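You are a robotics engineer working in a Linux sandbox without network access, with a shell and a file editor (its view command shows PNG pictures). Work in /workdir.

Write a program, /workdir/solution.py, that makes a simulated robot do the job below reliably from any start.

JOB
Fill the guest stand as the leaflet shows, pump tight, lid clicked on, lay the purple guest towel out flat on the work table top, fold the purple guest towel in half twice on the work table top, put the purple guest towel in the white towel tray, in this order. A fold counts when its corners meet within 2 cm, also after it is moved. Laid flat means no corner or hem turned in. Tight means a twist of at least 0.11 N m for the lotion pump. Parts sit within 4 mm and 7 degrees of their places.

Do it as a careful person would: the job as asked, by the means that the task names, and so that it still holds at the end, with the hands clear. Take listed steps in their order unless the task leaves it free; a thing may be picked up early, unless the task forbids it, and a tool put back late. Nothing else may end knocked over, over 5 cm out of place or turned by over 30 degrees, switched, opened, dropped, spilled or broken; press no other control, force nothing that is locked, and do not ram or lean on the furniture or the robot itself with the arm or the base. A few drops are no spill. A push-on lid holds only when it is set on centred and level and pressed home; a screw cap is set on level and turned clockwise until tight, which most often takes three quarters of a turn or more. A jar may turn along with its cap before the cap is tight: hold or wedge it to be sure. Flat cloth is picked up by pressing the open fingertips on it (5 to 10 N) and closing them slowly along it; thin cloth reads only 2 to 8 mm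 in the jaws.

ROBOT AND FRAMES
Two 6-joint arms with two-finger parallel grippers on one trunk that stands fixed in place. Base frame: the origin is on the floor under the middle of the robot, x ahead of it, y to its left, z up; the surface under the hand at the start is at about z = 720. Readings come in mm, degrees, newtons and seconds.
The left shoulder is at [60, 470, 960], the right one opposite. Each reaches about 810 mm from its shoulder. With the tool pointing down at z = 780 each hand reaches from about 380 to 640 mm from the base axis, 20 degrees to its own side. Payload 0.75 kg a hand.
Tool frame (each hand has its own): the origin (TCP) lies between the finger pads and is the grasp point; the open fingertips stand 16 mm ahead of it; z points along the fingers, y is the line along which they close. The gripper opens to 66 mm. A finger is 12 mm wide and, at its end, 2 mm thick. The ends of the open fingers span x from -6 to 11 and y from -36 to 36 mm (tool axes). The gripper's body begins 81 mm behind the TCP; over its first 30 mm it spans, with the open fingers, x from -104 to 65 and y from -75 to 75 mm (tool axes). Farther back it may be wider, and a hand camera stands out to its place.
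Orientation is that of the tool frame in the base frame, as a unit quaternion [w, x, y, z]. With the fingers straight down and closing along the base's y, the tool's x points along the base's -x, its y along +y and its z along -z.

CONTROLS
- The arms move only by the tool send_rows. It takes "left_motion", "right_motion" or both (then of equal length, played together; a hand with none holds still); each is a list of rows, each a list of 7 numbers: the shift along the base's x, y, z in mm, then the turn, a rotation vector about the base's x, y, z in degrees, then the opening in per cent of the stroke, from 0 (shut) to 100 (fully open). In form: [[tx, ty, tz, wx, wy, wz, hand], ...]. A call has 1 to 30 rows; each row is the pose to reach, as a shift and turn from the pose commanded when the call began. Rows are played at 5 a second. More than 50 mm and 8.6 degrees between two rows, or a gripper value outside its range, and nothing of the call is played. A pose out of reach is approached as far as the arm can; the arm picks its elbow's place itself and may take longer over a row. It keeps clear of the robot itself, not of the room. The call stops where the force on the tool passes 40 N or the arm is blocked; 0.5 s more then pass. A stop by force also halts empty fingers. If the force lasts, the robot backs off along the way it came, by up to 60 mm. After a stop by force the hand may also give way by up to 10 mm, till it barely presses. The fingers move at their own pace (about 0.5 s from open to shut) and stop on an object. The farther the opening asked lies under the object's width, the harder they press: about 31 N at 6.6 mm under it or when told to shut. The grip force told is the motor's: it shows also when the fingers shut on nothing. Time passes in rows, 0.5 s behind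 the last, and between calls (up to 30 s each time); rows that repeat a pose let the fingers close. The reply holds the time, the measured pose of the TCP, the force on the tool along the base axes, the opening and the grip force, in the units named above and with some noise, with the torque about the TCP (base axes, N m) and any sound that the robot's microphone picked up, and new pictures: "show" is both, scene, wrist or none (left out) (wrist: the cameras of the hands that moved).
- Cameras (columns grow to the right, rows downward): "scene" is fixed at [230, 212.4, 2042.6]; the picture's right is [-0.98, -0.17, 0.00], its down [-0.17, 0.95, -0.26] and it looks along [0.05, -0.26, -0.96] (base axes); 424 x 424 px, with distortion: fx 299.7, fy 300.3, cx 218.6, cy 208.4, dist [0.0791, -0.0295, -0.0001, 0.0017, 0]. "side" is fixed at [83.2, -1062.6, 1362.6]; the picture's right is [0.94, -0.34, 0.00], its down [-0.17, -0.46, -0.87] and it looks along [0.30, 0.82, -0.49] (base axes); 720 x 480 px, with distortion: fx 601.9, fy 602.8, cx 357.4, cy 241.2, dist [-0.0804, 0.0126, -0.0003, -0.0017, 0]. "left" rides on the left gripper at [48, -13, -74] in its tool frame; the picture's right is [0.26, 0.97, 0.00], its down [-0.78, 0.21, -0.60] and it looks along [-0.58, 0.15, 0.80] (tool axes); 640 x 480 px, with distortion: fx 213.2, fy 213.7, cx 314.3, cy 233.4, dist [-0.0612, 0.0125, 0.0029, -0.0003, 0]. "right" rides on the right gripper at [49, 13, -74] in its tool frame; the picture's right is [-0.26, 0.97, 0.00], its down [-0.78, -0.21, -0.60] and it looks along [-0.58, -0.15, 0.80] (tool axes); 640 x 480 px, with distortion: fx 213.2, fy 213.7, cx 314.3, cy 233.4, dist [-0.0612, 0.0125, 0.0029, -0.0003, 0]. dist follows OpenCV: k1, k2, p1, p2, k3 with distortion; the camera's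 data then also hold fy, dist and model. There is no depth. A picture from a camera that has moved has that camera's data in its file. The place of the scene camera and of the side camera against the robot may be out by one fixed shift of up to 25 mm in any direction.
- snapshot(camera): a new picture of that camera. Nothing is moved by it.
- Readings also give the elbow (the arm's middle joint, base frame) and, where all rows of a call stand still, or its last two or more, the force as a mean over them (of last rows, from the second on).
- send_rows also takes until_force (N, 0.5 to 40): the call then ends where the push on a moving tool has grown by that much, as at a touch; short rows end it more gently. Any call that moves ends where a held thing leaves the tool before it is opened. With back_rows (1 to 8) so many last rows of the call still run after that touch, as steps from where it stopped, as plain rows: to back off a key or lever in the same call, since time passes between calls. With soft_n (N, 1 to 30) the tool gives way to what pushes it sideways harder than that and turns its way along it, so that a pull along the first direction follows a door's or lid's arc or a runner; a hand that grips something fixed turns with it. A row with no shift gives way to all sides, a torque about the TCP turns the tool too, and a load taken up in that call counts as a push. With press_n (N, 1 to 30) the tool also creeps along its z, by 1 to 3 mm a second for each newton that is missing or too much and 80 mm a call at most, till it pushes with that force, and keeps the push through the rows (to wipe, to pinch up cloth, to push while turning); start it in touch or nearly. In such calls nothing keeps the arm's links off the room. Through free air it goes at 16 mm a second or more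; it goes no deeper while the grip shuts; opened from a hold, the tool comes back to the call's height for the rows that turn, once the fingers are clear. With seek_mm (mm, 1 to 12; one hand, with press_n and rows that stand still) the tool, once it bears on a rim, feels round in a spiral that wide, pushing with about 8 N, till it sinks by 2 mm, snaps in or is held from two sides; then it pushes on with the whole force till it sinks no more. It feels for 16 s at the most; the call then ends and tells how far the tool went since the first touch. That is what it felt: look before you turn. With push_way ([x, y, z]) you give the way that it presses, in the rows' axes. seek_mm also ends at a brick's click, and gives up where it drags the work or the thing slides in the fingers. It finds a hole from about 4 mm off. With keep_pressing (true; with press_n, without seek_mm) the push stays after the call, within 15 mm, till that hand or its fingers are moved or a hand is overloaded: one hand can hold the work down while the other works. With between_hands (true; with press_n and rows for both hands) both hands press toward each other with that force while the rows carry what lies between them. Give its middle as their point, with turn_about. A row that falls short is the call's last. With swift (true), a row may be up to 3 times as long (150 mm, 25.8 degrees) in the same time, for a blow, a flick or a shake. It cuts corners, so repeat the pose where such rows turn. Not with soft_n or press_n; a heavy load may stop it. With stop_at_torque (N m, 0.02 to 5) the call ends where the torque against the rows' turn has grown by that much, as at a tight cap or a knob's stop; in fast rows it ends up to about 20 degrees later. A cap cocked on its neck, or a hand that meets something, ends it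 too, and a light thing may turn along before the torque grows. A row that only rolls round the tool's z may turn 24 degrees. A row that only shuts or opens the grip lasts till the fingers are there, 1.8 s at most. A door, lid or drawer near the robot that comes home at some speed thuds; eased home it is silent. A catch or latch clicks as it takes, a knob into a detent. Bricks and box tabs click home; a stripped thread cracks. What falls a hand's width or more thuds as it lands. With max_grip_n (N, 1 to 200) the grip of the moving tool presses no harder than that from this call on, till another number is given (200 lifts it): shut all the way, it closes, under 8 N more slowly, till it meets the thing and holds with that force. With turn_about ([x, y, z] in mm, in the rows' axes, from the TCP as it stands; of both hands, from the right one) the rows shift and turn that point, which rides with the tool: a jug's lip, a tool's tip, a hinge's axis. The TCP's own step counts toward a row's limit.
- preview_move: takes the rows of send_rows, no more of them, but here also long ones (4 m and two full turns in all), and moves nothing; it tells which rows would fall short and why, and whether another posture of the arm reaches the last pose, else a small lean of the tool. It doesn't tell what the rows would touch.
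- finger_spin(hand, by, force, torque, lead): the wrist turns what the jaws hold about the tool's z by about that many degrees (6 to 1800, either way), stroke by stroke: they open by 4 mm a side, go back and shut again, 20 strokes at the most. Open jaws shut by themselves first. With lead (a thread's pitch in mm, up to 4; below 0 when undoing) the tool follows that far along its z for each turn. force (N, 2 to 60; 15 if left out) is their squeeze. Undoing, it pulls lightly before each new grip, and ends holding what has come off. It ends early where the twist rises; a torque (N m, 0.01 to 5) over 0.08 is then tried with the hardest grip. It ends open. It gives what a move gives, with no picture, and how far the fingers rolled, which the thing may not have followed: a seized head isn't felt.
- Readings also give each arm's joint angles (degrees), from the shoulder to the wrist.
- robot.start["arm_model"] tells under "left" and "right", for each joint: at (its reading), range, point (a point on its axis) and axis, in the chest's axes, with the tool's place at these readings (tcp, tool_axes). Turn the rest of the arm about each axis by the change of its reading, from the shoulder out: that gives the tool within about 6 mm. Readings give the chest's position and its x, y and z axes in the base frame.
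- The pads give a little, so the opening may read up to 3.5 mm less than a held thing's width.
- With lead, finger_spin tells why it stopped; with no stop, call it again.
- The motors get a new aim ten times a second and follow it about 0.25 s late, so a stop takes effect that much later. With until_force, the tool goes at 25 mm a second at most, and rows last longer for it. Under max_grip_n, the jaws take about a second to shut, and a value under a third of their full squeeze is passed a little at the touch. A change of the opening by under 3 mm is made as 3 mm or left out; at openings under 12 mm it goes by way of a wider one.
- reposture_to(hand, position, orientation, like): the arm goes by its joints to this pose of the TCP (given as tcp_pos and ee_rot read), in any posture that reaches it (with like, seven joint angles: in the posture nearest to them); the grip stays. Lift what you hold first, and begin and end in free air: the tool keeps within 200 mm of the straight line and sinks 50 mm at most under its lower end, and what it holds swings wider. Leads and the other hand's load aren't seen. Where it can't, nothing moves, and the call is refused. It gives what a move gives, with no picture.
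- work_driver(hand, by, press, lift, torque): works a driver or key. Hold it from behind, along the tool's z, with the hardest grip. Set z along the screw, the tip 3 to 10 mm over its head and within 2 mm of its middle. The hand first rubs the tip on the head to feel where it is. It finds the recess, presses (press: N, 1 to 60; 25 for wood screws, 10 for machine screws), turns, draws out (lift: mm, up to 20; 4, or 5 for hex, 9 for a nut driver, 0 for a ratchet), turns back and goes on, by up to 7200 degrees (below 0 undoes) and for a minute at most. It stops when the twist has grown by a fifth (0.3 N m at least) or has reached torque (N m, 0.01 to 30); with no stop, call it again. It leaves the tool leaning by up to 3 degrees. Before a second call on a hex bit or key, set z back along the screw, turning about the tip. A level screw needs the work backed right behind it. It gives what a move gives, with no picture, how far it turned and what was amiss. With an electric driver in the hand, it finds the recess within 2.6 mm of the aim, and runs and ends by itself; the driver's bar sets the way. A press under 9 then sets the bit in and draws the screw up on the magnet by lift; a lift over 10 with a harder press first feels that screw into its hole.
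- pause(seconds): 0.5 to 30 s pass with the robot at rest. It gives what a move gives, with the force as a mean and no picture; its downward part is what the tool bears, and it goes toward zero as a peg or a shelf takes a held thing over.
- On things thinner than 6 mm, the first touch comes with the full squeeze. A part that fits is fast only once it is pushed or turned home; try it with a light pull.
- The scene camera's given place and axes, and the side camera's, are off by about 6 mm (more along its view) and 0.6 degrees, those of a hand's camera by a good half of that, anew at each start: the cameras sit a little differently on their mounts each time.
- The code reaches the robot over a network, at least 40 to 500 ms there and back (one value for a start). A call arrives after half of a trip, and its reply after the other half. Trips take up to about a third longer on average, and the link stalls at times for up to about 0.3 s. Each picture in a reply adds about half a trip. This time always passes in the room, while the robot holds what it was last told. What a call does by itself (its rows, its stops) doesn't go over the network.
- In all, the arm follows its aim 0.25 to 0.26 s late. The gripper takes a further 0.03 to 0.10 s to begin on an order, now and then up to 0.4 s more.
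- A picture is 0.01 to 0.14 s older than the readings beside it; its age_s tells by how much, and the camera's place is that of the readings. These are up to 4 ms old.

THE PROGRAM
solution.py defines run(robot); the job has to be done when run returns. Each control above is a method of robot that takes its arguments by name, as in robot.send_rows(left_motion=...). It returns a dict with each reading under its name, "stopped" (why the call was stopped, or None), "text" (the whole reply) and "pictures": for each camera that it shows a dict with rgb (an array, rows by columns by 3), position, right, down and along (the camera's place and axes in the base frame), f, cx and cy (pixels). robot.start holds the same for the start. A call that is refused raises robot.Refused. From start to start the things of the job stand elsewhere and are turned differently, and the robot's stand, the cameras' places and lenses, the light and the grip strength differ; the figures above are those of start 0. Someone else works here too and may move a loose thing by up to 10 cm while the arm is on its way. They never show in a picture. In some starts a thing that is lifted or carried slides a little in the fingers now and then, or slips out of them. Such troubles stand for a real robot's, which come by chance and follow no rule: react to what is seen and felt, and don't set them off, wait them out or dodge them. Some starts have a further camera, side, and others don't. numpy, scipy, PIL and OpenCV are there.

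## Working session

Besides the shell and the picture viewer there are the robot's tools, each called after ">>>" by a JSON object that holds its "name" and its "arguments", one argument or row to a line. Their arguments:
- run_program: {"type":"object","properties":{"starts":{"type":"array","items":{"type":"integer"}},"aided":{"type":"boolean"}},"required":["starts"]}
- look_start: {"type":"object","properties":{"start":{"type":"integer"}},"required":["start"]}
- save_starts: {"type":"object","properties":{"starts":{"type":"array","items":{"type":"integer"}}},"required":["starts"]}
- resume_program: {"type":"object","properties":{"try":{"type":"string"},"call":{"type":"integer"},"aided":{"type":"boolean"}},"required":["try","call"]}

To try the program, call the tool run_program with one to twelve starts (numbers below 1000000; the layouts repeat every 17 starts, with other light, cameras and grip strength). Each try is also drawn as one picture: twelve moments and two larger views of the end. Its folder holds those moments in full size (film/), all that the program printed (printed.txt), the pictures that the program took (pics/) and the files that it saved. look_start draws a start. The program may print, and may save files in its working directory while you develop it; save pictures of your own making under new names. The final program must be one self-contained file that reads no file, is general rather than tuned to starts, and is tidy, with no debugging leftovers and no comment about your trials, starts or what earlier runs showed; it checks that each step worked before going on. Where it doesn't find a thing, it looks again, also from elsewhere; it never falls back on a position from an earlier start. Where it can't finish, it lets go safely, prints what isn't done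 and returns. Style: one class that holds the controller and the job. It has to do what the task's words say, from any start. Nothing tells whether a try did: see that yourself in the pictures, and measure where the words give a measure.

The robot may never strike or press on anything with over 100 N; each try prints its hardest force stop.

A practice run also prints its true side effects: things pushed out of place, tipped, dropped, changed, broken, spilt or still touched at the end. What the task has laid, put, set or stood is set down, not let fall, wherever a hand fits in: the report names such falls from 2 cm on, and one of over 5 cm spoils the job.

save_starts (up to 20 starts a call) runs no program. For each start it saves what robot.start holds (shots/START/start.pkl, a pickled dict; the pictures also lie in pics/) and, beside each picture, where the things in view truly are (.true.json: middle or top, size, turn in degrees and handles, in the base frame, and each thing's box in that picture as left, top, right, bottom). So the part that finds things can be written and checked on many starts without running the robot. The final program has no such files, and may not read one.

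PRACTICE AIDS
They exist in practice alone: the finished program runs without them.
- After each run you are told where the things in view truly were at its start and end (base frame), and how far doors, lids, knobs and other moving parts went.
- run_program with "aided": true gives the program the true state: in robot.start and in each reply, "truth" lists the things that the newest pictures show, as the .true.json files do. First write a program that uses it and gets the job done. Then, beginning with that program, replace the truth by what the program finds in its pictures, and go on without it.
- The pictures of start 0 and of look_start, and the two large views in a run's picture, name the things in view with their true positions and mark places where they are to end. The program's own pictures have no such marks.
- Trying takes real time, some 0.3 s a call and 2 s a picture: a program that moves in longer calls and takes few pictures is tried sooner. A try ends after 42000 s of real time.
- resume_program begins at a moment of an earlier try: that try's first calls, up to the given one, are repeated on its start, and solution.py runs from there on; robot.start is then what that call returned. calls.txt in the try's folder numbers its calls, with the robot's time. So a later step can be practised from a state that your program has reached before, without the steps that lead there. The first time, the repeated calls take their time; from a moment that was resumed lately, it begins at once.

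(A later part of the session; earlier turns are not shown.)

```bash
cd /workdir/dev; cat job_stand.py
```

```text
    # ------------------------------------------------------------ where the things are

    def where(self, name):
        """The middle of a thing's foot."""
        board, point = self.stands[name]
        return apply(self.board(board), point)

    def note(self, name, point):
        board = 'stand' if self.over('stand', point) else 'blue tray'
        self.stands[name] = board, apply(inverse(self.board(board)), point)

    def over(self, board, points, margin=0.0):
        return (np.abs(apply(inverse(self.board(board)), points)[..., :2]) < np.add(BOARDS[board][:2], margin)).all(-1)

    def ground(self, points):
        """The height of what a thing would stand on at these points."""
        return TABLE + np.where(self.over('stand', points), STAND_TOP, np.where(self.over('blue tray', points), TRAY_FLOOR, 0))

    def cylinders(self, skip=()):
        """All that stands about, as upright cylinders (x, y, radius, foot, top)."""
        out = []
        for name in self.stands:
            if name not in skip and name != self.load:
                x, y, z = self.where(name)
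                solids = FIXTURES.get(name) or THINGS[name].solids
                out += [(x, y, radius, z + foot, z + top) for radius, foot, top in solids]
        return out

    def load_mask(self, view):
        """Where the thing in the hand hides the room."""
        mask = np.zeros_like(view.hidden)
        if self.load in THINGS and view.hand == 'right':
            for radius, foot, top in THINGS[self.load].solids:
                points = apply(self.in_hand, surface_of([(0, 0, radius + 1.5, foot, top)]))
                pixels = project(view.pic, self.mount['right'], points)
                cv2.fillConvexPoly(mask, cv2.convexHull(np.round(pixels).astype(np.int32)), 1)
        return mask

    def check(self, name, view, foot=None):
        """Fit a standing thing near foot, or near where it was; gives its foot and how well it fits."""
        foot = self.where(name) if foot is None else foot
        others = self.cylinders([name])
        pose, _, share = fit_round(THINGS[name], view, frame(foot), [4, 4, 0.6, 0.2, 0.2, 0.1], others, hidden=view.covered)
        return pose[:3, 3], share * (tint_share(THINGS[name], view, pose, others) > 0.25)

    def search(self, name, view, middle, span):
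        """Search a view for a standing thing within span of middle; tells whether it was found."""
        steps = np.arange(-span, span, 3.0)
        feet = np.stack(np.meshgrid(middle[0] + steps, middle[1] + steps, TABLE), -1).reshape(-1, 3)
        feet[:, 2] = self.ground(feet) + PUMP_FOOT * (name == 'pump')
        for x, y, radius, _, _ in self.cylinders([name, 'holder']):
            feet = feet[np.hypot(feet[:, 0] - x, feet[:, 1] - y) > radius + THINGS[name].solids[0][0] - 6]
        if name == 'pump':
            feet = feet[self.over('blue tray', feet, -10)]
        fits = [(score, *self.check(name, view, foot)) for score, foot in round_guesses(THINGS[name], view, feet, 5)]
        _, foot, share = max(fits, key=lambda fit: fit[2] + 0.5 * fit[0], default=(0, None, 0))
        if share > 0.45:
            self.note(name, foot)
        return share > 0.45

    def look_down(self, hand, point, height=270.0, heading=0.0):
        """Take a view from over point."""
        for lean, back in ((-10, 0), (0, 30), (10, 70), (25, 130), (35, 200)):
            spot = np.r_[point[:2], TABLE + height] - back * turn([0, 0, heading])[:, 0]
            goal = tool_at(spot, tool_axes(heading, lean), self.mount[hand][:3, 3])
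            if self.room_in_joints(hand, goal) > 2 and goal[0, 3] > PEDESTAL[0] + 20:
                break
        self.travel(hand, goal, STROKE, show=True)
        return self.look(hand)

    def views_of(self, hand, point, first=270):
        """Views of a place, from one side after another."""
        for x, y, height, heading in ((0, 0, first, 0), (-20, -40, 290, 30), (-20, 50, 290, -30), (50, 0, 340, 0), (0, 0, 230, 60)):
            yield self.look_down(hand, np.add(point[:2], [x, y]), height, heading)

    def locate_board(self, hand, name, point):
        self.known.discard(name)
        if not any(self.find_board(view, name) for view in self.views_of(hand, point)):
            raise Trouble(f'the {name} was not found')

    def locate(self, name, point, span=130, height=270):
        """Find a standing thing anew; gives the view that showed it."""
        self.stands.pop(name, None)
        for view in self.views_of('right', point, height):
            if self.search(name, view, point, span):
                return view
        raise Trouble(f'the {name} was not found')

    def survey(self):
        """Find the tray, the stand and all that is to go onto it."""
        view = self.look('right')
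        for name, ahead in (('blue tray', 0), ('stand', 150)):
            if not self.find_board(view, name):
                self.locate_board('right', name, self.pose('right')[:2, 3] + [ahead, 0])
        self.note('socket', apply(self.board('stand'), SOCKET * [1, 1, 0]))
        for board, names in (('stand', ['lid']), ('blue tray', ['mug', 'flask', 'soap', 'dish', 'pot', 'pump'])):
            view = self.look_down('right', self.board(board)[:3, 3])
            for name in [name for name in names if not self.search(name, view, self.board(board)[:3, 3], 130)]:
                self.locate(name, self.board(board)[:3, 3], 220)
        self.note('holder', self.where('pump') - [0, 0, PUMP_FOOT])

    # ------------------------------------------------------------ keeping clear

    def room_in_joints(self, hand, goal):
        """How far, in degrees, the joints stay from their limits with the tool at goal; negative if out of reach."""
        bearing, heading = self.bearing(hand, goal[:3, 3] - 200 * goal[:3, 2]), heading_of(goal)
        side = 1 if hand == 'right' else -1
        return self.joints_for(hand, goal, np.array([side * bearing, 25, 80, 0, 70, side * wrap(bearing - heading)]))[1]

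    def obstacles(self, skip=()):
        points = [[(PEDESTAL[0] - back, y, z) for y in range(-650, 650, 20)
                   for back, z in ((0, PEDESTAL[1]), (0, PEDESTAL[1] - 25), (25, PEDESTAL[1]), (50, PEDESTAL[1]))]]
        if self.cylinders(skip):
            points.append(surface_of(self.cylinders(skip)))
        return np.concatenate(points + [self.top_of(board) for board in ('stand', 'white tray') if board in self.known])

    def top_of(self, board, step=20.0):
        """Points all over a board, at the height of its top or rim."""
        a, b, z = BOARDS[board]
        x, y = np.meshgrid(*[np.linspace(-half, half, int(2 + 2 * half / step)) for half in (a, b)])
        return apply(self.board(board), np.c_[x.ravel(), y.ravel(), np.full(x.size, z)])

    def room(self, hand, pose, opening, points, with_load=False):
        """The least distance of the hand, and of its load if asked, from the points."""
        points = points[np.linalg.norm(points - pose[:3, 3], axis=1) < 240]
        if not len(points):
            return 100.0
        room = room_between(hand_boxes(hand, opening), pose, points)
        if with_load and hand == 'right' and self.load:
            local = apply(inverse(pose @ self.in_hand), points)
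            radius, length = BULK[self.load]
            beyond = np.c_[np.hypot(local[:, 0], local[:, 1]) - radius, -local[:, 2], local[:, 2] - length]
            room = min(room, np.linalg.norm(beyond.clip(0), axis=1).min())
        return room

    def travel(self, hand, goal, opening=None, **options):
        """Go up, across and down to goal, no higher than is needed to clear everything."""
        start, points = self.pose(hand), np.r_[self.obstacles(), hand_points(OTHER[hand], self.pose(OTHER[hand]))]
        size = max(self.gap(hand), opening or 0)
        steps = int(2 + np.abs(offset(goal, start) / [15, 15, 1e3, 10, 10, 10]).max())
        for height in np.arange(min(start[2, 3], goal[2, 3]), 1100, 8.0):
            tops = [lifted(pose, max(0, height - pose[2, 3])) for pose in (start, goal)]
            way = self.way_round(hand, *tops)
            poses = along_path(way, np.linspace(0, 1, len(way)), np.linspace(0, 1, steps + 1))
            if min(self.room(hand, pose, size, points, True) for pose in poses) > 9:
                break
        stopped = self.move(hand, way + [goal], opening, **options)
        if stopped:
            self.move(hand, lifted(self.pose(hand), 40))
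            raise Trouble(f'the {hand} arm was stopped: {stopped}')

    def way_round(self, hand, start, goal):
        """Poses from start to goal that turn the hand the way round which its wrist allows."""
        bearings = [self.bearing(hand, pose[:3, 3] - 200 * pose[:3, 2]) for pose in (start, goal)]
        ends = [bearing + wrap(heading_of(pose) - bearing) for bearing, pose in zip(bearings, (start, goal))]
        unturned = frame(goal[:3, 3], turn([0, 0, ends[0] - ends[1]]) @ goal[:3, :3])
        shares = np.linspace(0, 1, 2 + int(abs(ends[1] - ends[0]) / 45))
        return [frame(pose[:3, 3], turn([0, 0, share * (ends[1] - ends[0])]) @ pose[:3, :3])
                for pose, share in zip(along_path([start, unturned], [0, 1], shares), shares)]

    def roomiest(self, poses, opening, skip, rise=60.0):
        """Of (cost, pose) pairs for the right hand, the reachable pose with most room, at and above it."""
        points = self.obstacles(skip)
        rooms = [min(self.room('right', lifted(pose, up), opening, points) for up in (0, 15, 30)) for _, pose in poses]
        for k in np.argsort([cost - min(room, 14) for room, (cost, _) in zip(rooms, poses)]):
            if rooms[k] > 0 and all(self.room_in_joints('right', lifted(poses[k][1], up)) > 3 for up in (-5, rise)):
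                return poses[k][1]
        raise Trouble('there is no room for the hand')

    # ------------------------------------------------------------ picking up and setting down

    def lean_for(self, point):
        """How far the tool has to lean outward to reach point with ease, and to keep off the standing brush."""
        tall = self.obstacles()
        tall = tall[(tall[:, 2] > TABLE + 120) & (tall[:, 0] > PEDESTAL[0])]
        for lean in (0, 8, 16, 24):
            poses = [tool_at(point, tool_axes(heading, lean), PAD) for heading in range(10, 51, 10)]
            if self.room_in_joints('right', poses[0]) > 7 and max(self.room('right', pose, 40, tall) for pose in poses) > 13:
                return lean
        return 30

    def pick(self, name, goal, headings=range(-120, 121, 10)):
        """Take a standing thing between the fingers and lift it a little, held so that it can be set down at goal."""
        thing = THINGS[name]
        (width, height), top = thing.grip, max(solid[2] for solid in thing.solids)
        opening = min(STROKE, max(width + 16, 36))
        for _ in range(5):
            foot = self.where(name)
            lean = max(self.lean_for(point + [0, 0, height]) for point in (foot, goal))
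            grasp = self.roomiest([(abs(heading) / 30, tool_at(foot + [0, 0, height], tool_axes(heading, lean), PAD))
                                   for heading in headings], opening, [name, 'holder'])
            self.travel('right', lifted(grasp, top - height + 30), opening, show=True)
            for rise in (top - height + 8, 0):
                seen, share = self.check(name, self.look('right'))
                if share < 0.4 or np.linalg.norm(seen - foot) > 8:
                    break
                self.note(name, seen)
                grasp = tool_at(np.r_[seen[:2], foot[2] + height], grasp[:3, :3], PAD)
                if rise:
                    self.move('right', lifted(grasp, rise), speed=60, show=True)
            else:
                self.settle('right', lifted(grasp, top - height + 8), 1.5)
                if not self.move('right', grasp, speed=40, until_force=12) and self.close_on(name, grasp):
                    return
                self.grip({'right': opening})
            self.move('right', lifted(self.pose('right'), top - height + 10))
            self.locate(name, foot)
        raise Trouble(f'the {name} could not be picked up')

    def close_on(self, name, grasp):
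        width = THINGS[name].grip[0]
        self.settle('right', grasp, 1.5, 2)
        self.grip({'right': max(0.0, width - 12)}, 5)
        if abs(self.gap('right') + 1.5 - width) > 4:
            return False
        self.in_hand = inverse(self.pose('right')) @ frame(self.where(name))
        self.in_hand[1, 3] *= 0.3
        self.load = name
        return True

    def see_load(self, view):
        """Measure how the load lies in the fingers, also if it has slid or tipped; tells whether it was seen there."""
        thing, tool = THINGS[self.load], self.pose('right')
        if self.gap('right') < thing.grip[0] - 6:
            return False
        pose, pads = tool @ self.in_hand, apply(tool, PAD)
        lever = np.eye(6)
        lever[:3, 3:] = np.radians(np.cross(np.eye(3), pose[:3, 3] - pads)).T
        mix = lever @ np.kron(np.eye(2), tool[:3, :3]) * [1.5, 0.8, 1.5, 1.0, 2.0, 0.2]
        fits = [fit_round(thing, view, pose, mix @ mix.T * (0.05 if self.load == 'brush' else 1))]
        for slides, tips in (((4, 8, 13, -4), (0,)), ((0, 5, 10), (-7, 7, -14, 14, -22, 22))):
            if max(fit[2] for fit in fits) < 0.62:
                fits += [fit_round(thing, view, nudged(pose, lever @ np.r_[0, 0, -slide, tip * tool[:3, 1]]), mix @ mix.T)
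                         for slide in slides for tip in tips]
        pose, _, share = max(fits, key=lambda fit: fit[2] + 0.06 * (fit is fits[0]))
        say('    load', len(fits), round(share, 2), (inverse(tool) @ pose)[:3, 3], turn_of(pose[:3, :3])[:2])
        if share > 0.4 and self.load == 'pump':
            x, y, z = pose[:3, 3]
            tip, _, seen = fit_round(TUBE, view, pose, [1.5, 1.5, 0.1, 0.1, 0.1, 0.1], [(x, y, 13.3, z + 33, z + 47.5)], (5, 3, 2))
            say('    tip', round(seen, 2), tip[:3, 3] - pose[:3, 3])
            if seen > 0.6:
                swing = np.degrees(np.cross(tip[:3, 3] - pose[:3, 3], pose[:3, 2]) / 45)
                pose = frame(tip[:3, 3], turn(swing) @ pose[:3, :3])
        if share > 0.4:
            self.in_hand = inverse(tool) @ pose
        return share > 0.4

    def holding(self, foot, heading):
        """The tool pose in which the load stands upright with its foot at foot."""
        axes = tool_axes(heading)
        up = axes @ self.in_hand[:3, 2]
        tilt = np.cross(up, [0, 0, 1])
        return tool_at(foot, turn(unit(tilt) * np.degrees(np.arccos(min(1.0, up[2])))) @ axes, self.in_hand[:3, 3])

    def load_foot(self):
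        return (self.pose('right') @ self.in_hand)[:3, 3]

    def align(self, target, heading, within, under=None):
        """Bring the load's foot to target(), by sight; under is the thing that it is to go onto."""
        for _ in range(6):
            view = self.look('right')
            if not self.see_load(view):
< truncated lines 264-358 >
        self.insert(lambda: self.place_of('soap'), 8, heading, 1.2)
        self.let_go()

    def close_pot(self):
        """Set the lid on the pot and press it home."""
        self.pick('lid', self.place_of('lid'))

        def rim(rise=0.0):
            return self.where('pot') + [0, 0, PLACES['lid'][1] + rise]

        heading = self.carry(rim(), 22, ['pot'])
        for _ in range(3):
            self.insert(lambda: rim(3), 5, heading, force=0, probe=2.0)
            for force in (12, 20, 26):
                self.heard = ''
                self.bear_down(heading, force)
                say('  lid', force, self.load_foot() - rim(), self.heard)
                if self.heard:
                    return self.let_go()
            self.move('right', self.holding(rim(13), heading), speed=40, show=True)
        raise Trouble('the lid would not click on')

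    def nozzle_bearing(self, view, pose):
        """Which way the nozzle of the pump at pose points, in degrees about its axis."""
        angles = np.arange(-180, 180, 3.0)
        gold = view.lab[..., 2] * (1 - view.hidden)

        def level(side):
            points = [apply(frame(axes=turn([0, 0, a])), [(r, side, NOZZLE[1]) for r in range(15, 24, 2)]) for a in angles]
            return sample(gold, project(view.pic, view.cam, apply(pose, points))).mean(1)

        return angles[np.argmax(level(0) - np.maximum(level(-5), level(5)))]

    def heading(self, hand='right'):
        return heading_of(self.pose(hand))

    def bearing(self, hand, point):
        """The direction of a point from the hand's shoulder."""
        out = point[:2] - self.arm[hand]['points'][0][:2]
        return np.degrees(np.arctan2(out[1], out[0]))

    def pressing(self, hand, point, force):
        """Where to aim so that the soft arm presses straight down on point with about that force."""
        return point - force / 0.8 * (turn([0, 0, self.bearing(hand, point)]) @ [0.47, 0, 1])

    def set_pump(self):
        """Take the pump from its holder, hang it into the flask and start its thread."""
        view = self.locate('pump', self.where('pump'), 110, 210)
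        self.note('holder', self.where('pump') - [0, 0, PUMP_FOOT])
        nozzle = wrap(self.nozzle_bearing(view, frame(self.where('pump'))), 180)
        self.pick('pump', self.place_of('pump'), [nozzle + side for side in (0, -20, 20)])
        self.move('right', lifted(self.pose('right'), 56), speed=40)

        def neck(rise=0.0):
            return self.where('flask') + [0, 0, PUMP_LOOSE + rise]

        heading = self.carry(neck(), 50, ['flask'], [self.bearing('right', neck()) + 155])
        self.insert(lambda: neck(12), 64 - PUMP_LOOSE, heading, 0.7, 'flask', 0)
        for _ in range(3):
            self.align(lambda: neck(9), heading, 0.9, 'flask')
            if self.lower(neck(-2), heading) < 4.8:
                break
        self.bear_down(heading, 6)
        self.twist(heading, 310)
        self.in_hand = inverse(self.pose('right')) @ frame(neck(-2.0))
        self.let_go()

    def see_pump(self):
        """Measure the pump on the flask; gives where its nozzle points."""
        view = self.look('right')
        foot, share = self.check('flask', view)
        if share > 0.3 and np.linalg.norm(foot - self.place_of('flask')) < 2.5:
            self.note('flask', np.r_[foot[:2], self.place_of('flask')[2]])
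        guess = np.r_[self.where('flask')[:2], self.where('pump')[2]]
        pose, _, share = fit_round(THINGS['pump'], view, frame(guess), [0.5, 0.5, 2, 0.3, 0.3, 0.1])
        say('  pump seen', round(share, 2), pose[:3, 3] - self.place_of('flask'), rel(self.robot, 'pump'), rel(self.robot, 'flask'))
        height = np.clip(pose[2, 3] - self.where('flask')[2], PLACES['pump'][1], PUMP_LOOSE)
        self.note('pump', self.where('flask') + [0, 0, height] if share > 0.5 else guess)
        return self.nozzle_bearing(view, frame(self.where('pump')))

    def take_head(self, highest):
        """Grip the pump's head, clear of the nozzle, with the fingertips on its collar."""
        heading = highest - max(0.0, (highest - self.see_pump() + 12) % 180 - 24)

        def grasp(rise):
            return tool_at(self.where('pump') + [0, 0, COLLAR + rise], tool_axes(heading), PAD)

        self.move('right', self.way_round('right', self.pose('right'), grasp(28)), 36, speed=80, show=True)
        self.see_pump()
        for _ in range(4):
            self.move('right', grasp(1.5), speed=40)
            self.settle('right', grasp(1.5), 1.2)
            self.grip({'right': 0}, 5)
            say('  head', self.gap('right'), apply(self.pose('right'), PAD) - self.place_of('flask'))
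            if abs(self.gap('right') - 15.5) < 3:
                break
            self.note('pump', self.where('pump') + [0, 0, 2.5 * np.sign(self.gap('right') - 15.5)])
            self.grip({'right': 36})
        else:
            raise Trouble('the pump could not be gripped')
        self.load, self.in_hand = 'pump', inverse(self.pose('right')) @ frame(np.r_[apply(self.pose('right'), PAD)[:2], self.where('pump')[2]])
        self.in_hand[0, 3] = (inverse(self.pose('right')) @ frame(self.where('pump')))[0, 3]
        return heading

    def bear_down(self, heading, force):
        """Press the load down with about that force, without pushing it aside."""
        foot = np.r_[self.where(PLACES[self.load][0])[:2], self.load_foot()[2]]
        pads, aim = apply(self.holding(foot, heading), PAD), self.pressing('right', foot, force)
        self.move('right', self.pose('right'))
        for _ in range(3):
            if self.move('right', self.holding(aim, heading), speed=25, pressed=True):
                break
            miss = (apply(self.pose('right'), PAD) - pads) * [1, 1, 0]
            say('    press', miss, self.reply['right_force'], self.load_foot()[2] - foot[2], extra(self.reply))
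            if np.linalg.norm(miss) < 1.5 and abs(force - self.push('right')) < 3.5:
                break
            aim = self.pressing('right', aim - miss, np.clip(force - self.push('right'), -8, 8))

    def twist(self, heading, by):
        """Turn the pump clockwise as it is pressed; gives the new heading and whether the pump resists."""
        aim = (self.goal['right'] @ self.in_hand)[:3, 3]
        stopped = self.move('right', [self.holding(aim - [0, 0, a / 120], heading - a) for a in np.linspace(0, by, int(2 + by / 10))],
                            pressed=True, stop_at_torque=TWIST)
        heading += wrap(self.heading() - heading + by / 2) - by / 2
        felt = -self.reading('right')[:3, 2] @ self.reply['right_wrist_torque']
        say('  turn', round(heading), self.load_foot() - self.place_of('flask'), self.reply['right_force'], round(felt, 2), bool(stopped))
        return heading, bool(stopped) or felt > TWIST

    def screw_pump(self):
        """Screw the pump down until it sits low and resists again and again; pressing holds the flask still."""
        middle = self.bearing('right', self.where('flask'))
        for force in (14, 18, 20, 22, 24, 26, 26):
            heading, resisted = self.take_head(middle + 158), 0
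            self.bear_down(heading, force)
            while heading > middle - 150 and resisted < 3:
                heading, resists = self.twist(heading, min(50, heading - middle + 158))
                resisted = (resisted + 1) * resists
                if resists and resisted < 3:
                    self.bear_down(heading, force + 2)
            self.let_go()
            self.see_pump()
            if resisted > 2 and self.where('pump')[2] < self.place_of('pump')[2] + 2:
                return
        raise Trouble('the pump would not get tight')

    def face_nozzle(self):
        """Turn the flask in its well, by the pump, until the nozzle points to the front as in the leaflet."""
        middle = self.bearing('right', self.where('flask'))
        for _ in range(3):
            by = (self.see_pump() - heading_of(self.board('stand')) - 180 + 20) % 360 - 20
            say('  nozzle off', by)
            if abs(by) < 6:
                return
            heading = self.take_head(middle + min(158, by / 2 + 90))
            foot, by = self.load_foot(), min(by, heading - middle + 158)
            self.move('right', [self.holding(foot, heading - a) for a in np.linspace(0, by, int(2 + abs(by) / 10))])
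            self.let_go()

    # ------------------------------------------------------------ the toothbrush

    def find_brush(self):
        """The pose of the lying brush, and its covariance."""
        for view in self.views_of('right', self.board('blue tray')[:3, 3], 220):
            fits = [fit_round(THINGS['brush'], view, guess, [4, 4, 5, 1.5, 1.5, 4], self.cylinders())
                    for guess in brush_guesses(view, TABLE + 18)]
            pose, cov, share = max(fits, key=lambda fit: fit[2])
            say('  brush', share, pose[:3, 3], pose[:3, 2] * 57.3)
            if share > 0.75:
                return pose, cov
        raise Trouble('the toothbrush was not found')

    def brush_grasp(self, lying, skip=()):
        """A slanting grip on the handle, rolled about it as far as the hand needs for room."""
        left = unit(np.cross([0, 0, 1], lying[:3, 2]))
        axes = np.c_[lying[:3, 2], left, np.cross(lying[:3, 2], left)]
        point = apply(lying, [0, 0, THINGS['brush'].grip[1]])
        depth = 7.0 if point[2] > self.ground(point) + 10 else 10.0
        return self.roomiest([(abs(roll) / 5, tool_at(point, axes @ turn([roll, 0, 0]) @ tool_axes(0, -20), [3, 0, depth]))
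                              for roll in range(-35, 36, 5)], 22, skip)

    def pick_brush(self):
        for _ in range(5):
            lying, cov = self.find_brush()
            grasp = self.brush_grasp(lying, ['pot'])
            if self.room('right', grasp, 22, surface_of(self.cylinders(set(self.stands) - {'pot'}))) < 4:
                self.park('pot', grasp)
                continue
            in_hand = inverse(grasp) @ lying
            self.travel('right', lifted(grasp @ frame([0, 0, -22]), 30), 30, show=True)
            for back in (22, 0):
                seen, cov, share = fit_round(THINGS['brush'], self.look('right'), lying, cov + np.diag([1, 1, 0.6, 0.3, 0.3, 0.5]) ** 2, self.cylinders())
                say('  brush', share, seen[:3, 3], seen[:3, 2] * 57.3)
                if share < 0.45:
                    break
                swing = np.degrees(np.cross(lying[:3, 2], seen[:3, 2]))
                lying = frame(seen[:3, 3], turn(swing) @ lying[:3, :3])
                grasp = lying @ inverse(in_hand)
                if back:
                    self.move('right', grasp @ frame([0, 0, -back]), 22, speed=60, show=True)
            else:
                self.settle('right', grasp @ frame([0, 0, -22]), 1.5)
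                self.move('right', grasp, speed=30)
                self.settle('right', grasp, 1.2, 2)
                self.grip({'right': 0}, 5)
                say('  closed', self.gap('right'), (inverse(self.pose('right')) @ lying)[:3, 3], in_hand[:3, 3])
                if abs(self.gap('right') - 10.5) < 3:
                    in_hand[[0, 2], 3] = (inverse(self.pose('right')) @ lying)[[0, 2], 3]
                    self.load, self.in_hand = 'brush', in_hand
                    return self.move('right', lifted(self.pose('right'), 30), speed=50, show=True)
                self.grip({'right': 22})
            self.move('right', [self.pose('right') @ frame([0, 0, -22]), lifted(self.pose('right') @ frame([0, 0, -22]), 30)])
        raise Trouble('the toothbrush could not be picked up')

    def stand_brush(self):
        """Turn the brush upright and lower it into its socket."""
        self.pick_brush()
        self.see_load(self.look('right'))

        def seat():
            return self.where('socket') + [0, 0, SOCKET[2] - SOCKET_DEPTH]

        self.travel('right', tool_at(seat() + [-15, -25, 130], tool_axes(60, 10)), speed=100, show=True)
        self.see_load(self.look('right'))
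        self.travel('right', self.holding(seat() + [-25, -45, SOCKET_DEPTH + 25], 60), speed=100, show=True)
        self.see_load(self.look('right'))
        heading = self.carry(seat(), SOCKET_DEPTH + 12, ['socket'], (45, 60, 75))
        self.insert(seat, SOCKET_DEPTH, heading, force=0, probe=2.5)
        self.empty.discard('socket')
        self.move('right', self.pose('right'))
        self.load = None
        self.note('brush', seat())
        self.grip({'right': 26}, 4)
        back = self.pose('right') @ frame([0, 0, -45])
        self.move('right', [back, lifted(back, 120), tool_at(seat() + [-20, -35, 200], tool_axes(heading), PAD)], speed=100)

    def over_brush(self, heading, rise, shift=(0.0, 0.0), ahead=0.0):
        """The pose with the fingertips by rise over the top of the standing brush."""
        return tool_at(self.where('brush') + np.r_[shift, BULK['brush'][1] + rise], tool_axes(heading), TIP + [ahead, 0, 0])

    def see_bristles(self):
        """How far the top of the standing brush is off the socket's axis, and which way the bristles point."""
        for heading in (0, 50, -50):
            self.travel('right', self.over_brush(heading, 30), 30, show=True)
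            lean, bearing, fit = fit_brush_head(self.look('right'), self.where('brush') - [0, 0, 1.5])
            say('  bristles', lean, bearing, fit, rel(self.robot, 'brush'))
            if fit > 0.6:
                return lean + 1.5 * turn([0, 0, heading])[:2, 0], bearing
        raise Trouble('the toothbrush does not stand in its socket')

    def face_bristles(self):
        """Take the standing brush by its flat head, set it upright and turn the bristles as in the leaflet."""
        for turns in range(4):
            lean, bearing = self.see_bristles()
            wanted = heading_of(self.board('stand')) - 90
            if turns and abs(wrap(bearing - wanted)) < 20 and (np.linalg.norm(lean) < 4.5 or turns == 3):
                return
            start, end, ahead = (wrap(bearing + 180), wanted + 180, 1.8) if abs(bearing) > 40 else (bearing, wanted, -2.5)
            self.move('right', self.way_round('right', self.pose('right'), self.over_brush(start, 10, lean, ahead)), speed=60)
            self.settle('right', self.over_brush(start, 10, lean, ahead), 1.2)
            if not self.move('right', self.over_brush(start, -11, lean, ahead), speed=40, until_force=12):
                self.grip({'right': 0}, 6)
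                say('  gap', self.gap('right'))
                shares = np.linspace(0, 1, int(2 + abs(end - start) / 10))
                path = [self.over_brush(start + s * (end - start), -10.5, (1 - s) * lean + s * np.array([0, 1.5]), ahead) for s in shares]
                self.move('right', path, speed=40)
                self.settle('right', path[-1], 1.0)
                self.grip({'right': 26}, 5)
            self.move('right', lifted(self.pose('right'), 30), speed=60)
        raise Trouble('the toothbrush could not be turned')
```

```bash
cd /workdir/dev; cat arms.py e6.py e7.py e3.py t48.py t50.py t51.py lg.py; ls ../runs | tail -8; cat ../runs/026_start0/log.txt | tail -50
```

```text
# ---------------------------------------------------------------- the arms

HANDS = ('left', 'right')
SIDE, OTHER = {'left': 1, 'right': -1}, {'left': 'right', 'right': 'left'}
TABLE = 720.0
STROKE = 66.0
TIP = np.array([3.7, 0.0, 14.7])                          # middle of the fingertips in the tool frame
PAD = np.array([2.0, 0.0, 14.7])                          # where a round thing's axis passes between them
PEDESTAL = (180.0, 833.0)                                 # front and top of the robot's own stand
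JOINTS = [0, 1, 3, 4, 5, 6]

# A moving joint trails its command by: an offset, sag per load, friction, and friction per load (degrees).
TRAIL = np.array([[0, 0, 0.2, 0], [0, 1.35, 0.3, 0.5], [0, 0.7, 0.43, 0], [0, 0, 0.1, 0], [0, 0, 0.2, 0], [0, 0, 0.18, 0]])
TRAIL_SPREAD = np.array([[0.3, 0, 0.07, 0], [0.7, 0.3, 0.15, 0.2], [0.5, 0.4, 0.1, 0.1], [0.3, 0, 0.05, 0],
                         [0.4, 0, 0.07, 0], [0.3, 0, 0.07, 0]])


def arm_of(start, hand):
    model = start['arm_model'][hand]
    chest = frame(start['chest position'], np.array(start['chest axes']).T)
    tool = frame(model['tcp'], Rotation.from_matrix(np.array(model['tool_axes']).T).as_matrix())
    return {'axes': unit(np.array(model['axis'])[JOINTS]) @ chest[:3, :3].T,
            'points': apply(chest, np.array(model['point'])[JOINTS]), 'tool': chest @ tool,
            'at': np.array(model['at'])[JOINTS], 'range': np.array(model['range'])[JOINTS]}


def arm_pose(arm, q):
    """The tool's pose at the joint angles q, and its change per degree of each joint."""
    pose, axes, points = np.eye(4), [], []
    for axis, point, angle in zip(arm['axes'], arm['points'], q - arm['at']):
        axes.append(pose[:3, :3] @ axis)
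        points.append(apply(pose, point))
        spin = turn(axis * angle)
        pose = pose @ frame(point - spin @ point, spin)
    pose = pose @ arm['tool']
    return pose, np.r_[np.radians(np.cross(axes, pose[:3, 3] - np.array(points))).T, np.transpose(axes)]


def trail_terms(arm, q, way):
    """Per joint, what the numbers of TRAIL are multiplied with at q, when it moves this way (-1 to 1)."""
    pose, slopes = arm_pose(arm, q)
    load = (slopes[2] + np.radians(np.cross(slopes[3:].T, -100 * pose[:3, 2]))[:, 2]) / np.radians(400)
    return np.c_[np.ones(6), load, way, way * np.abs(load)]


def arm_joints(arm, goal, q, rounds=12):
    """Joint angles near q that bring the tool to goal, and the room they leave to their limits."""
    scale = np.array([1, 1, 1, 4, 4, 4.0])
    for _ in range(rounds):
        pose, slopes = arm_pose(arm, q)
        error, slopes = offset(goal, pose) * scale, slopes * scale[:, None]
        if np.abs(error).max() < 0.02:
            return q, np.min([q - arm['range'][:, 0], arm['range'][:, 1] - q])
        step = np.linalg.solve(slopes.T @ slopes + 0.01 * np.eye(6), slopes.T @ error)
        q = q + step * min(1.0, 30 / np.abs(step).max())
    return q, -np.abs(error).max()


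def tool_axes(heading=0.0, lean=0.0, sideways=0.0):
    """Fingers down with the camera looking toward heading, then leant that way and to the left of it."""
    return turn([0, 0, heading]) @ turn([0, -lean, 0]) @ turn([sideways, 0, 0]) @ np.diag([-1.0, 1, -1])


def heading_of(pose):
    return np.degrees(np.arctan2(-pose[0, 1], pose[1, 1]))


def tool_at(point, axes, held=TIP):
    """The tool pose that brings held, a point in the tool frame, to point."""
    return frame(np.asarray(point, float) - axes @ held, axes)


def lifted(pose, height):
    return frame(pose[:3, 3] + [0, 0, height], pose[:3, :3])


def along_path(poses, knots, times):
    """Poses at the given times on the polyline through poses, which are passed at the times knots."""
    out = []
    for t in times:
        k = min(np.searchsorted(knots, t, 'right') - 1, len(poses) - 2)
        out.append(nudged(poses[k], offset(poses[k + 1], poses[k]) * (t - knots[k]) / (knots[k + 1] - knots[k])))
    return out
def body(J, L):
    calib(J); at = J.free_band()[0] + [130, 0]; say("band", J.free_band())
    for k in range(3):
        o, cs = J.see_towel('right', at)
        peek(J, L, "seen"); pair = J.best_pair(cs)
        J.travel('right', lifted(pair['right'][1], 150))
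        if not all([J.pinch(h, *pair[h]) for h in HANDS]): return
        J.spread()
    J.see_towel('right', at); peek(J, L, 'end')
def run(robot): dev(robot, body)
def body(J, L):
    P = {'left': np.array([530., 106]), 'right': np.array([499., -261])}
    V = [('A', -6, 20, 5, 0), ('B', -6, 20, 11, 0), ('C', -6, 20, 5, 7), ('D', 4, 28, 7, 0), ('E', -8, 32, 7, 0), ('F', 4, 40, 7, 0), ('G', -8, 32, 7, 5), ('H', -6, 20, 5, -5)]
    for hand in HANDS: J.travel(hand, lifted(J.cloth_grasp(hand, P[hand], 90 * -SIDE[hand], 5), 75), STROKE, show=True)
    for name, a, b, force, tilt in V * 2:
        G = {}
        for hand in HANDS:
            c = min(corners_of(*towel_outline([J.look(hand)])), key=lambda c: np.linalg.norm(c.point - P[hand])); P[hand] = c.point
            along, across = sorted(c.edges, key=lambda e: -abs(e[1]))
            g = J.cloth_grasp(hand, c.point + 11 * along + (a + b) / 2 * across, angle_of(along), 5)
            G[hand] = tool_at(apply(g, TIP), turn(-tilt * np.cross([0, 0, 1], np.r_[across, 0])) @ g[:3, :3])
        J.glide({h: lifted(G[h], 10) for h in HANDS}, {h: b - a for h in HANDS}, speed=80)
        J.press_cloth(G, force); f = [J.reply[h + '_force'][2] for h in HANDS]; e = [(J.tips(h) - apply(G[h], TIP)).round(1).tolist() for h in HANDS]
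        J.grip({h: 0 for h in HANDS}, int((b - a) / 4.3)); J.grip({h: 0 for h in HANDS}, 1, show='wrist')
        J.glide({h: lifted(G[h], 28) for h in HANDS}, speed=50, show=True); g = [J.gap(h) for h in HANDS]; up = tw(L)[0][:2].round().astype(int).tolist()
        J.glide({h: lifted(G[h], 6) for h in HANDS}, speed=50); J.grip({h: 34 for h in HANDS}, 3)
        J.glide({h: lifted(G[h], 75) for h in HANDS}, {h: STROKE for h in HANDS}, show=True)
        say(name, len(L.log), 'gap', g, 'force', f, e, up, tw(L)[0][:2].round().astype(int).tolist(), tw(L)[1])
def run(robot): dev(robot, body)
def body(J, L):
    J.survey()
    for f, a, n in ((J.seat, ['mug'], 'mug'), (J.seat, ['flask'], 'flask'), (J.set_pump, [], 'pump'), (J.screw_pump, [], 'pump'), (J.face_nozzle, [], 'pump'), (J.stand_brush, [], 'brush'), (J.face_bristles, [], 'brush'), (J.park, ['lid'], 'lid'), (J.seat, ['pot'], 'pot'), (J.seat, ['dish'], 'dish'), (J.close_pot, [], 'lid'), (J.lay_soap, [], 'soap')):
        say('==', n, len(L.log), L.log[-1]['reply'].get('time')); f(*a); say(rel(L, n))
def run(robot): dev(robot, body)
from t42 import *
L=load(sys.argv[1]); cams=sys.argv[2].split(','); sel=[int(a) for a in sys.argv[3].split(',')] if len(sys.argv)>3 and sys.argv[3]!='all' else None; sc=float(sys.argv[4]) if len(sys.argv)>4 else .6; n=int(sys.argv[5]) if len(sys.argv)>5 else 4
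ims=[]
for k,l in enumerate(L['log']):
    for c,p in l['reply']['pictures'].items():
        if c in cams and (sel is None or k+1 in sel):
            if c in('side','scene'): im=cv2.resize(closeup(p,camera_pose(p),np.array([400,-70,860.]),300,640),None,fx=sc,fy=sc,interpolation=cv2.INTER_AREA)
            else: im=cv2.resize(p['rgb'],None,fx=sc,fy=sc,interpolation=cv2.INTER_AREA)
            ims.append(label(im,f'{k+1} {c}'))
h=max(i.shape[0] for i in ims); ims=[np.pad(i,((0,h-i.shape[0]),(0,0),(0,0))) for i in ims]
print(len(ims)); grid(ims,n)
from t49 import *
def maps(run,s=.8,box=(200,660,-360,240)):
    L=load(run); ims=[]; V=L['views']
    for k,v in enumerate(V):
        if v['tag']:
            vs=V[k+1-v['tag']:k+1]; ims.append(mapim([view_of(L,u) for u in vs],v['truth'].get('purple guest towel',{}).get('own_corners'),box,s,tag='%s %d x%d'%(run,v['call'],v['tag'])))
    return ims
if __name__=='__main__': grid([i for r in sys.argv[1].split(',') for i in maps(r)[int(sys.argv[2]) if len(sys.argv)>2 else 0:]],int(sys.argv[3]) if len(sys.argv)>3 else 3,'../v/a.png')
from t42 import *
def tipviews(run,sel,S=45,n=260):
    L=load(run); ims=[]
    for k,l in enumerate(L['log']):
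        for c,p in l['reply']['pictures'].items():
            if c in HANDS and k+1 in sel:
                m=L['mount'][c]; ims.append(label(closeup(p,m,TIP+[0,0,0],S,n,(-1,0,0)),f'{k+1} {c}'))
    return ims
if __name__=='__main__':
    a,b=map(int,sys.argv[2].split('-')); grid(tipviews(sys.argv[1],range(a,b+1)),int(sys.argv[3]) if len(sys.argv)>3 else 6)
from lib import *
from dv import show,sheet,pickle,json,glob,Image,bundle,marks
def load(run):
    d=f'/workdir/runs/{run}'; L=pickle.load(open(d+'/log.pkl','rb'))
    F={c:sorted(glob.glob(f'{d}/pics/*_{c}.png'),key=lambda f:int(f.split('/')[-1].split('_')[0])) for c in('left','right','scene','side')}
    n={c:sum(1 for l in L['log'] if c in l['reply']['pictures']) for c in F}; F={c:F[c][len(F[c])-n[c]:] for c in F}
    for l in L['log']:
        for c,p in l['reply']['pictures'].items(): p['rgb']=np.array(Image.open(F[c].pop(0)).convert('RGB'))
    for v in L['views']:
        ls=[l for l in L['log'][:v['call']] if v['hand'] in l['reply']['pictures']]
        v['pic']=(ls[-1]['reply'] if ls else L['start'])['pictures'][v['hand']]
    return L
def view_of(L,v):
    h=v['hand']; m=finger_mask(v['pic'],L['mount'][h],v['gap']); return SimpleNamespace(pic=v['pic'],cam=v['cam'],lab=lab_image(v['pic']['rgb']),hidden=m,covered=m,hand=h,tint=tint_of(v['pic']['rgb'],L['table'][h]))
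def closeup(pic,cam,c,S,n=250,up=(0,0,1)):
    a=unit(c-cam[:3,3]); r=unit(np.cross(a,up)); dn=np.cross(a,r)
    g=np.linspace(-S,S,n); P=c+g[None,:,None]*r+g[:,None,None]*dn
    return cv2.remap(pic['rgb'],project(pic,cam,P).astype(np.float32),None,cv2.INTER_CUBIC)
def label(im,t): 
    im=np.ascontiguousarray(im); cv2.putText(im,str(t),(2,12),0,.45,(0,0,0),3); cv2.putText(im,str(t),(2,12),0,.45,(255,255,255)); return im
NAMES={'mug':'tooth mug','flask':'lotion flask','pot':'cotton wool pot','dish':'round soap dish','soap':'round rose soap','pump':'lotion pump','lid':'wooden pot lid','brush':'guest toothbrush','towel':'purple guest towel','stand':'guest stand','blue tray':'toiletries tray','white tray':'white towel tray'}
def shot(s):
    r=SimpleNamespace(start=pickle.load(open(f'/workdir/shots/{s}/start.pkl','rb'))); T={}
    r.snapshot=lambda camera:r.start
    for f in glob.glob(f'/workdir/shots/{s}/**/*.true.json',recursive=True):
        j=json.load(open(f))
        for t in (j if isinstance(j,list) else j['things']): T[t['name']]=t
    return Job(r),T
def to_est(J,T,board='blue tray'):
    t=T[NAMES[board]]; return J.board(board)@inverse(board_pose([*t['centre'][:2],t['yaw']+90]))
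021_start10
021_start13
022_start0
023_start0
024_start0
025_start0
026_start0
027_start0
seen 8 (8) [[344, 19, 724], [419, -93, 723], [344, -180, 723], [556, -42, 723]] 0.3 778.0 gap 66.0 66.0
  pinch left [346.4  11.2] [-4.4 16.7] heading -21 lean 0
  pressed [-1.1  1.2 -1.7] [3.2, -3.5, 3.0]
  closed [-0.   2.4 15.3] 2.8
  pinch right [ 340.9 -192.9] [1.5 5.5] heading 70 lean 8
  pressed [1.1 0.3 1.4] [-1.4, 0.3, 10.4]
  closed [ 3.9 -0.2 16.3] 2.5
up 22 (22) [[425, 48, 1065], [430, -81, 816], [423, -156, 1061], [469, 46, 900]] 0.16 1105.0 gap 2.8 2.3
  span 205 6.8 [-5.4, 9.2, -4.0] [8.0, 4.2, 2.4] 2.8 2.3
  span 220 -4.4 [8.9, -10.5, 7.4] [2.6, 1.8, -4.1] 2.8 2.3
  span 235 -3.2 [-2.1, 3.4, -4.0] [8.4, 7.4, 4.4] 2.8 2.3
  span 250 -3.3 [-0.8, 0.4, -1.1] [-3.7, -2.9, -3.6] 2.8 2.3
  span 265 -4.9 [6.1, -8.0, 1.0] [2.0, 1.4, 1.1] 2.8 2.3
  span 280 -3.5 [1.3, -2.7, 1.0] [-4.1, -3.8, -3.4] 2.8 2.3
  span 295 -5.0 [0.1, -0.4, -0.1] [1.2, 1.0, -0.5] 2.8 2.3
  span 310 -4.2 [-3.1, 2.8, -3.6] [1.2, 1.1, 0.1] 2.8 2.3
  span 325 -5.9 [11.8, -12.2, 6.2] [-0.1, -0.5, -1.0] 2.8 2.3
  span 340 -5.5 [3.5, -3.9, 0.5] [-0.4, -0.9, -1.1] 2.8 2.3
  span 355 -4.0 [2.5, -2.8, 2.5] [2.8, 1.2, 1.3] 2.8 2.3
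  span 370 -6.2 [-0.3, 0.1, -4.3] [2.6, 1.9, 0.9] 2.8 2.3
taut 35 (35) [[418, 131, 1053], [441, -112, 835], [425, -235, 1062], [485, 43, 876]] 0.29 1084.0 gap 2.8 2.3
far 38 (38) [[530, 129, 980], [561, -101, 756], [536, -231, 978], [597, 53, 805]] 0.29 1014.0 gap 2.8 2.3
laid 40 (40) [[291, 125, 729], [514, -120, 723], [298, -235, 731], [492, 40, 746]] 0.45 759.0 gap 2.8 2.5
free 43 (43) [[279, 131, 723], [513, -121, 723], [329, -258, 725], [501, 36, 730]] 0.5 753.0 gap 30.1 30.1
outline 0.51 [([324, -270], 89, 12), ([510, -133], 97, 3), ([498, 29], 91, 3), ([273, 126], 57, 14)]
seen 49 (49) [[279, 131, 723], [513, -121, 723], [329, -258, 725], [501, 36, 730]] 0.5 753.0 gap 65.5 64.2
  pinch left [498.2  29.3] [2.6 8. ] heading -93 lean 24
  pressed [ 3.4 -1.9  5.1] [-4.0, 4.0, 7.2]
  closed [ 1.9 -4.5 22.3] 2.1
  pinch right [ 324.4 -269.9] [-0.3  7.9] heading 72 lean 0
  pressed [-1.5 -1.1  1.6] [-4.5, -3.7, 19.3]
  closed [-1.4 -0.9 16. ] 4.1
up 63 (63) [[441, 115, 797], [425, -225, 831], [427, -215, 1067], [418, 81, 1057]] 0.25 1067.0 gap 1.8 4.1
  span 303 6.1 [-6.2, 6.7, -6.3] [2.8, 0.7, 0.5] 1.8 4.1
  span 318 4.7 [-4.0, 3.8, -3.2] [-1.0, -0.6, -2.1] 1.8 4.1
  span 333 2.4 [-2.8, 3.4, -5.3] [-0.3, 1.1, -0.4] 1.8 4.1
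  span 348 -2.9 [-9.2, 6.8, -6.7] [0.7, 2.3, 0.0] 1.8 4.1
  span 363 -12.7 [9.4, -13.4, 5.0] [1.0, 4.2, 0.2] 1.8 4.1
taut 69 (69) [[415, 108, 791], [407, -238, 831], [423, -242, 1070], [413, 111, 1051]] 0.13 1070.0 gap 1.8 4.1
far 72 (72) [[527, 111, 723], [532, -236, 757], [546, -238, 996], [536, 109, 979]] 0.14 996.0 gap 1.8 4.1
laid 74 (74) [[530, 105, 723], [504, -251, 723], [293, -246, 737], [303, 102, 727]] 0.83 740.0 gap 2.1 4.1
free 77 (77) [[530, 105, 723], [503, -251, 723], [227, -224, 723], [258, 112, 726]] 0.99 727.0 gap 30.4 29.9
outline 1.03 [([225, -231], 87, 3), ([499, -265], 94, 3), ([530, 95], 95, 2), ([263, 108], 97, 5)]
seen 84 (84) [[530, 105, 723], [503, -251, 723], [227, -224, 723], [258, 112, 726]] 0.99 727.0 gap 64.4 65.8
  pinch left [530.   95.2] [ 1.1 11.4] heading -90 lean 16
  pressed [ 1.9 -1.7  3.5] [5.4, -4.1, 4.8]
  closed [ 3.1 -5.5 22.7] 2.3
  pinch right [ 499.2 -264.6] [0.  3.5] heading 80 lean 0
  pressed [-0.3  0.7  0.7] [-2.5, -1.3, 8.7]
  closed [ 1.6  1.  15.5] 0.0
```

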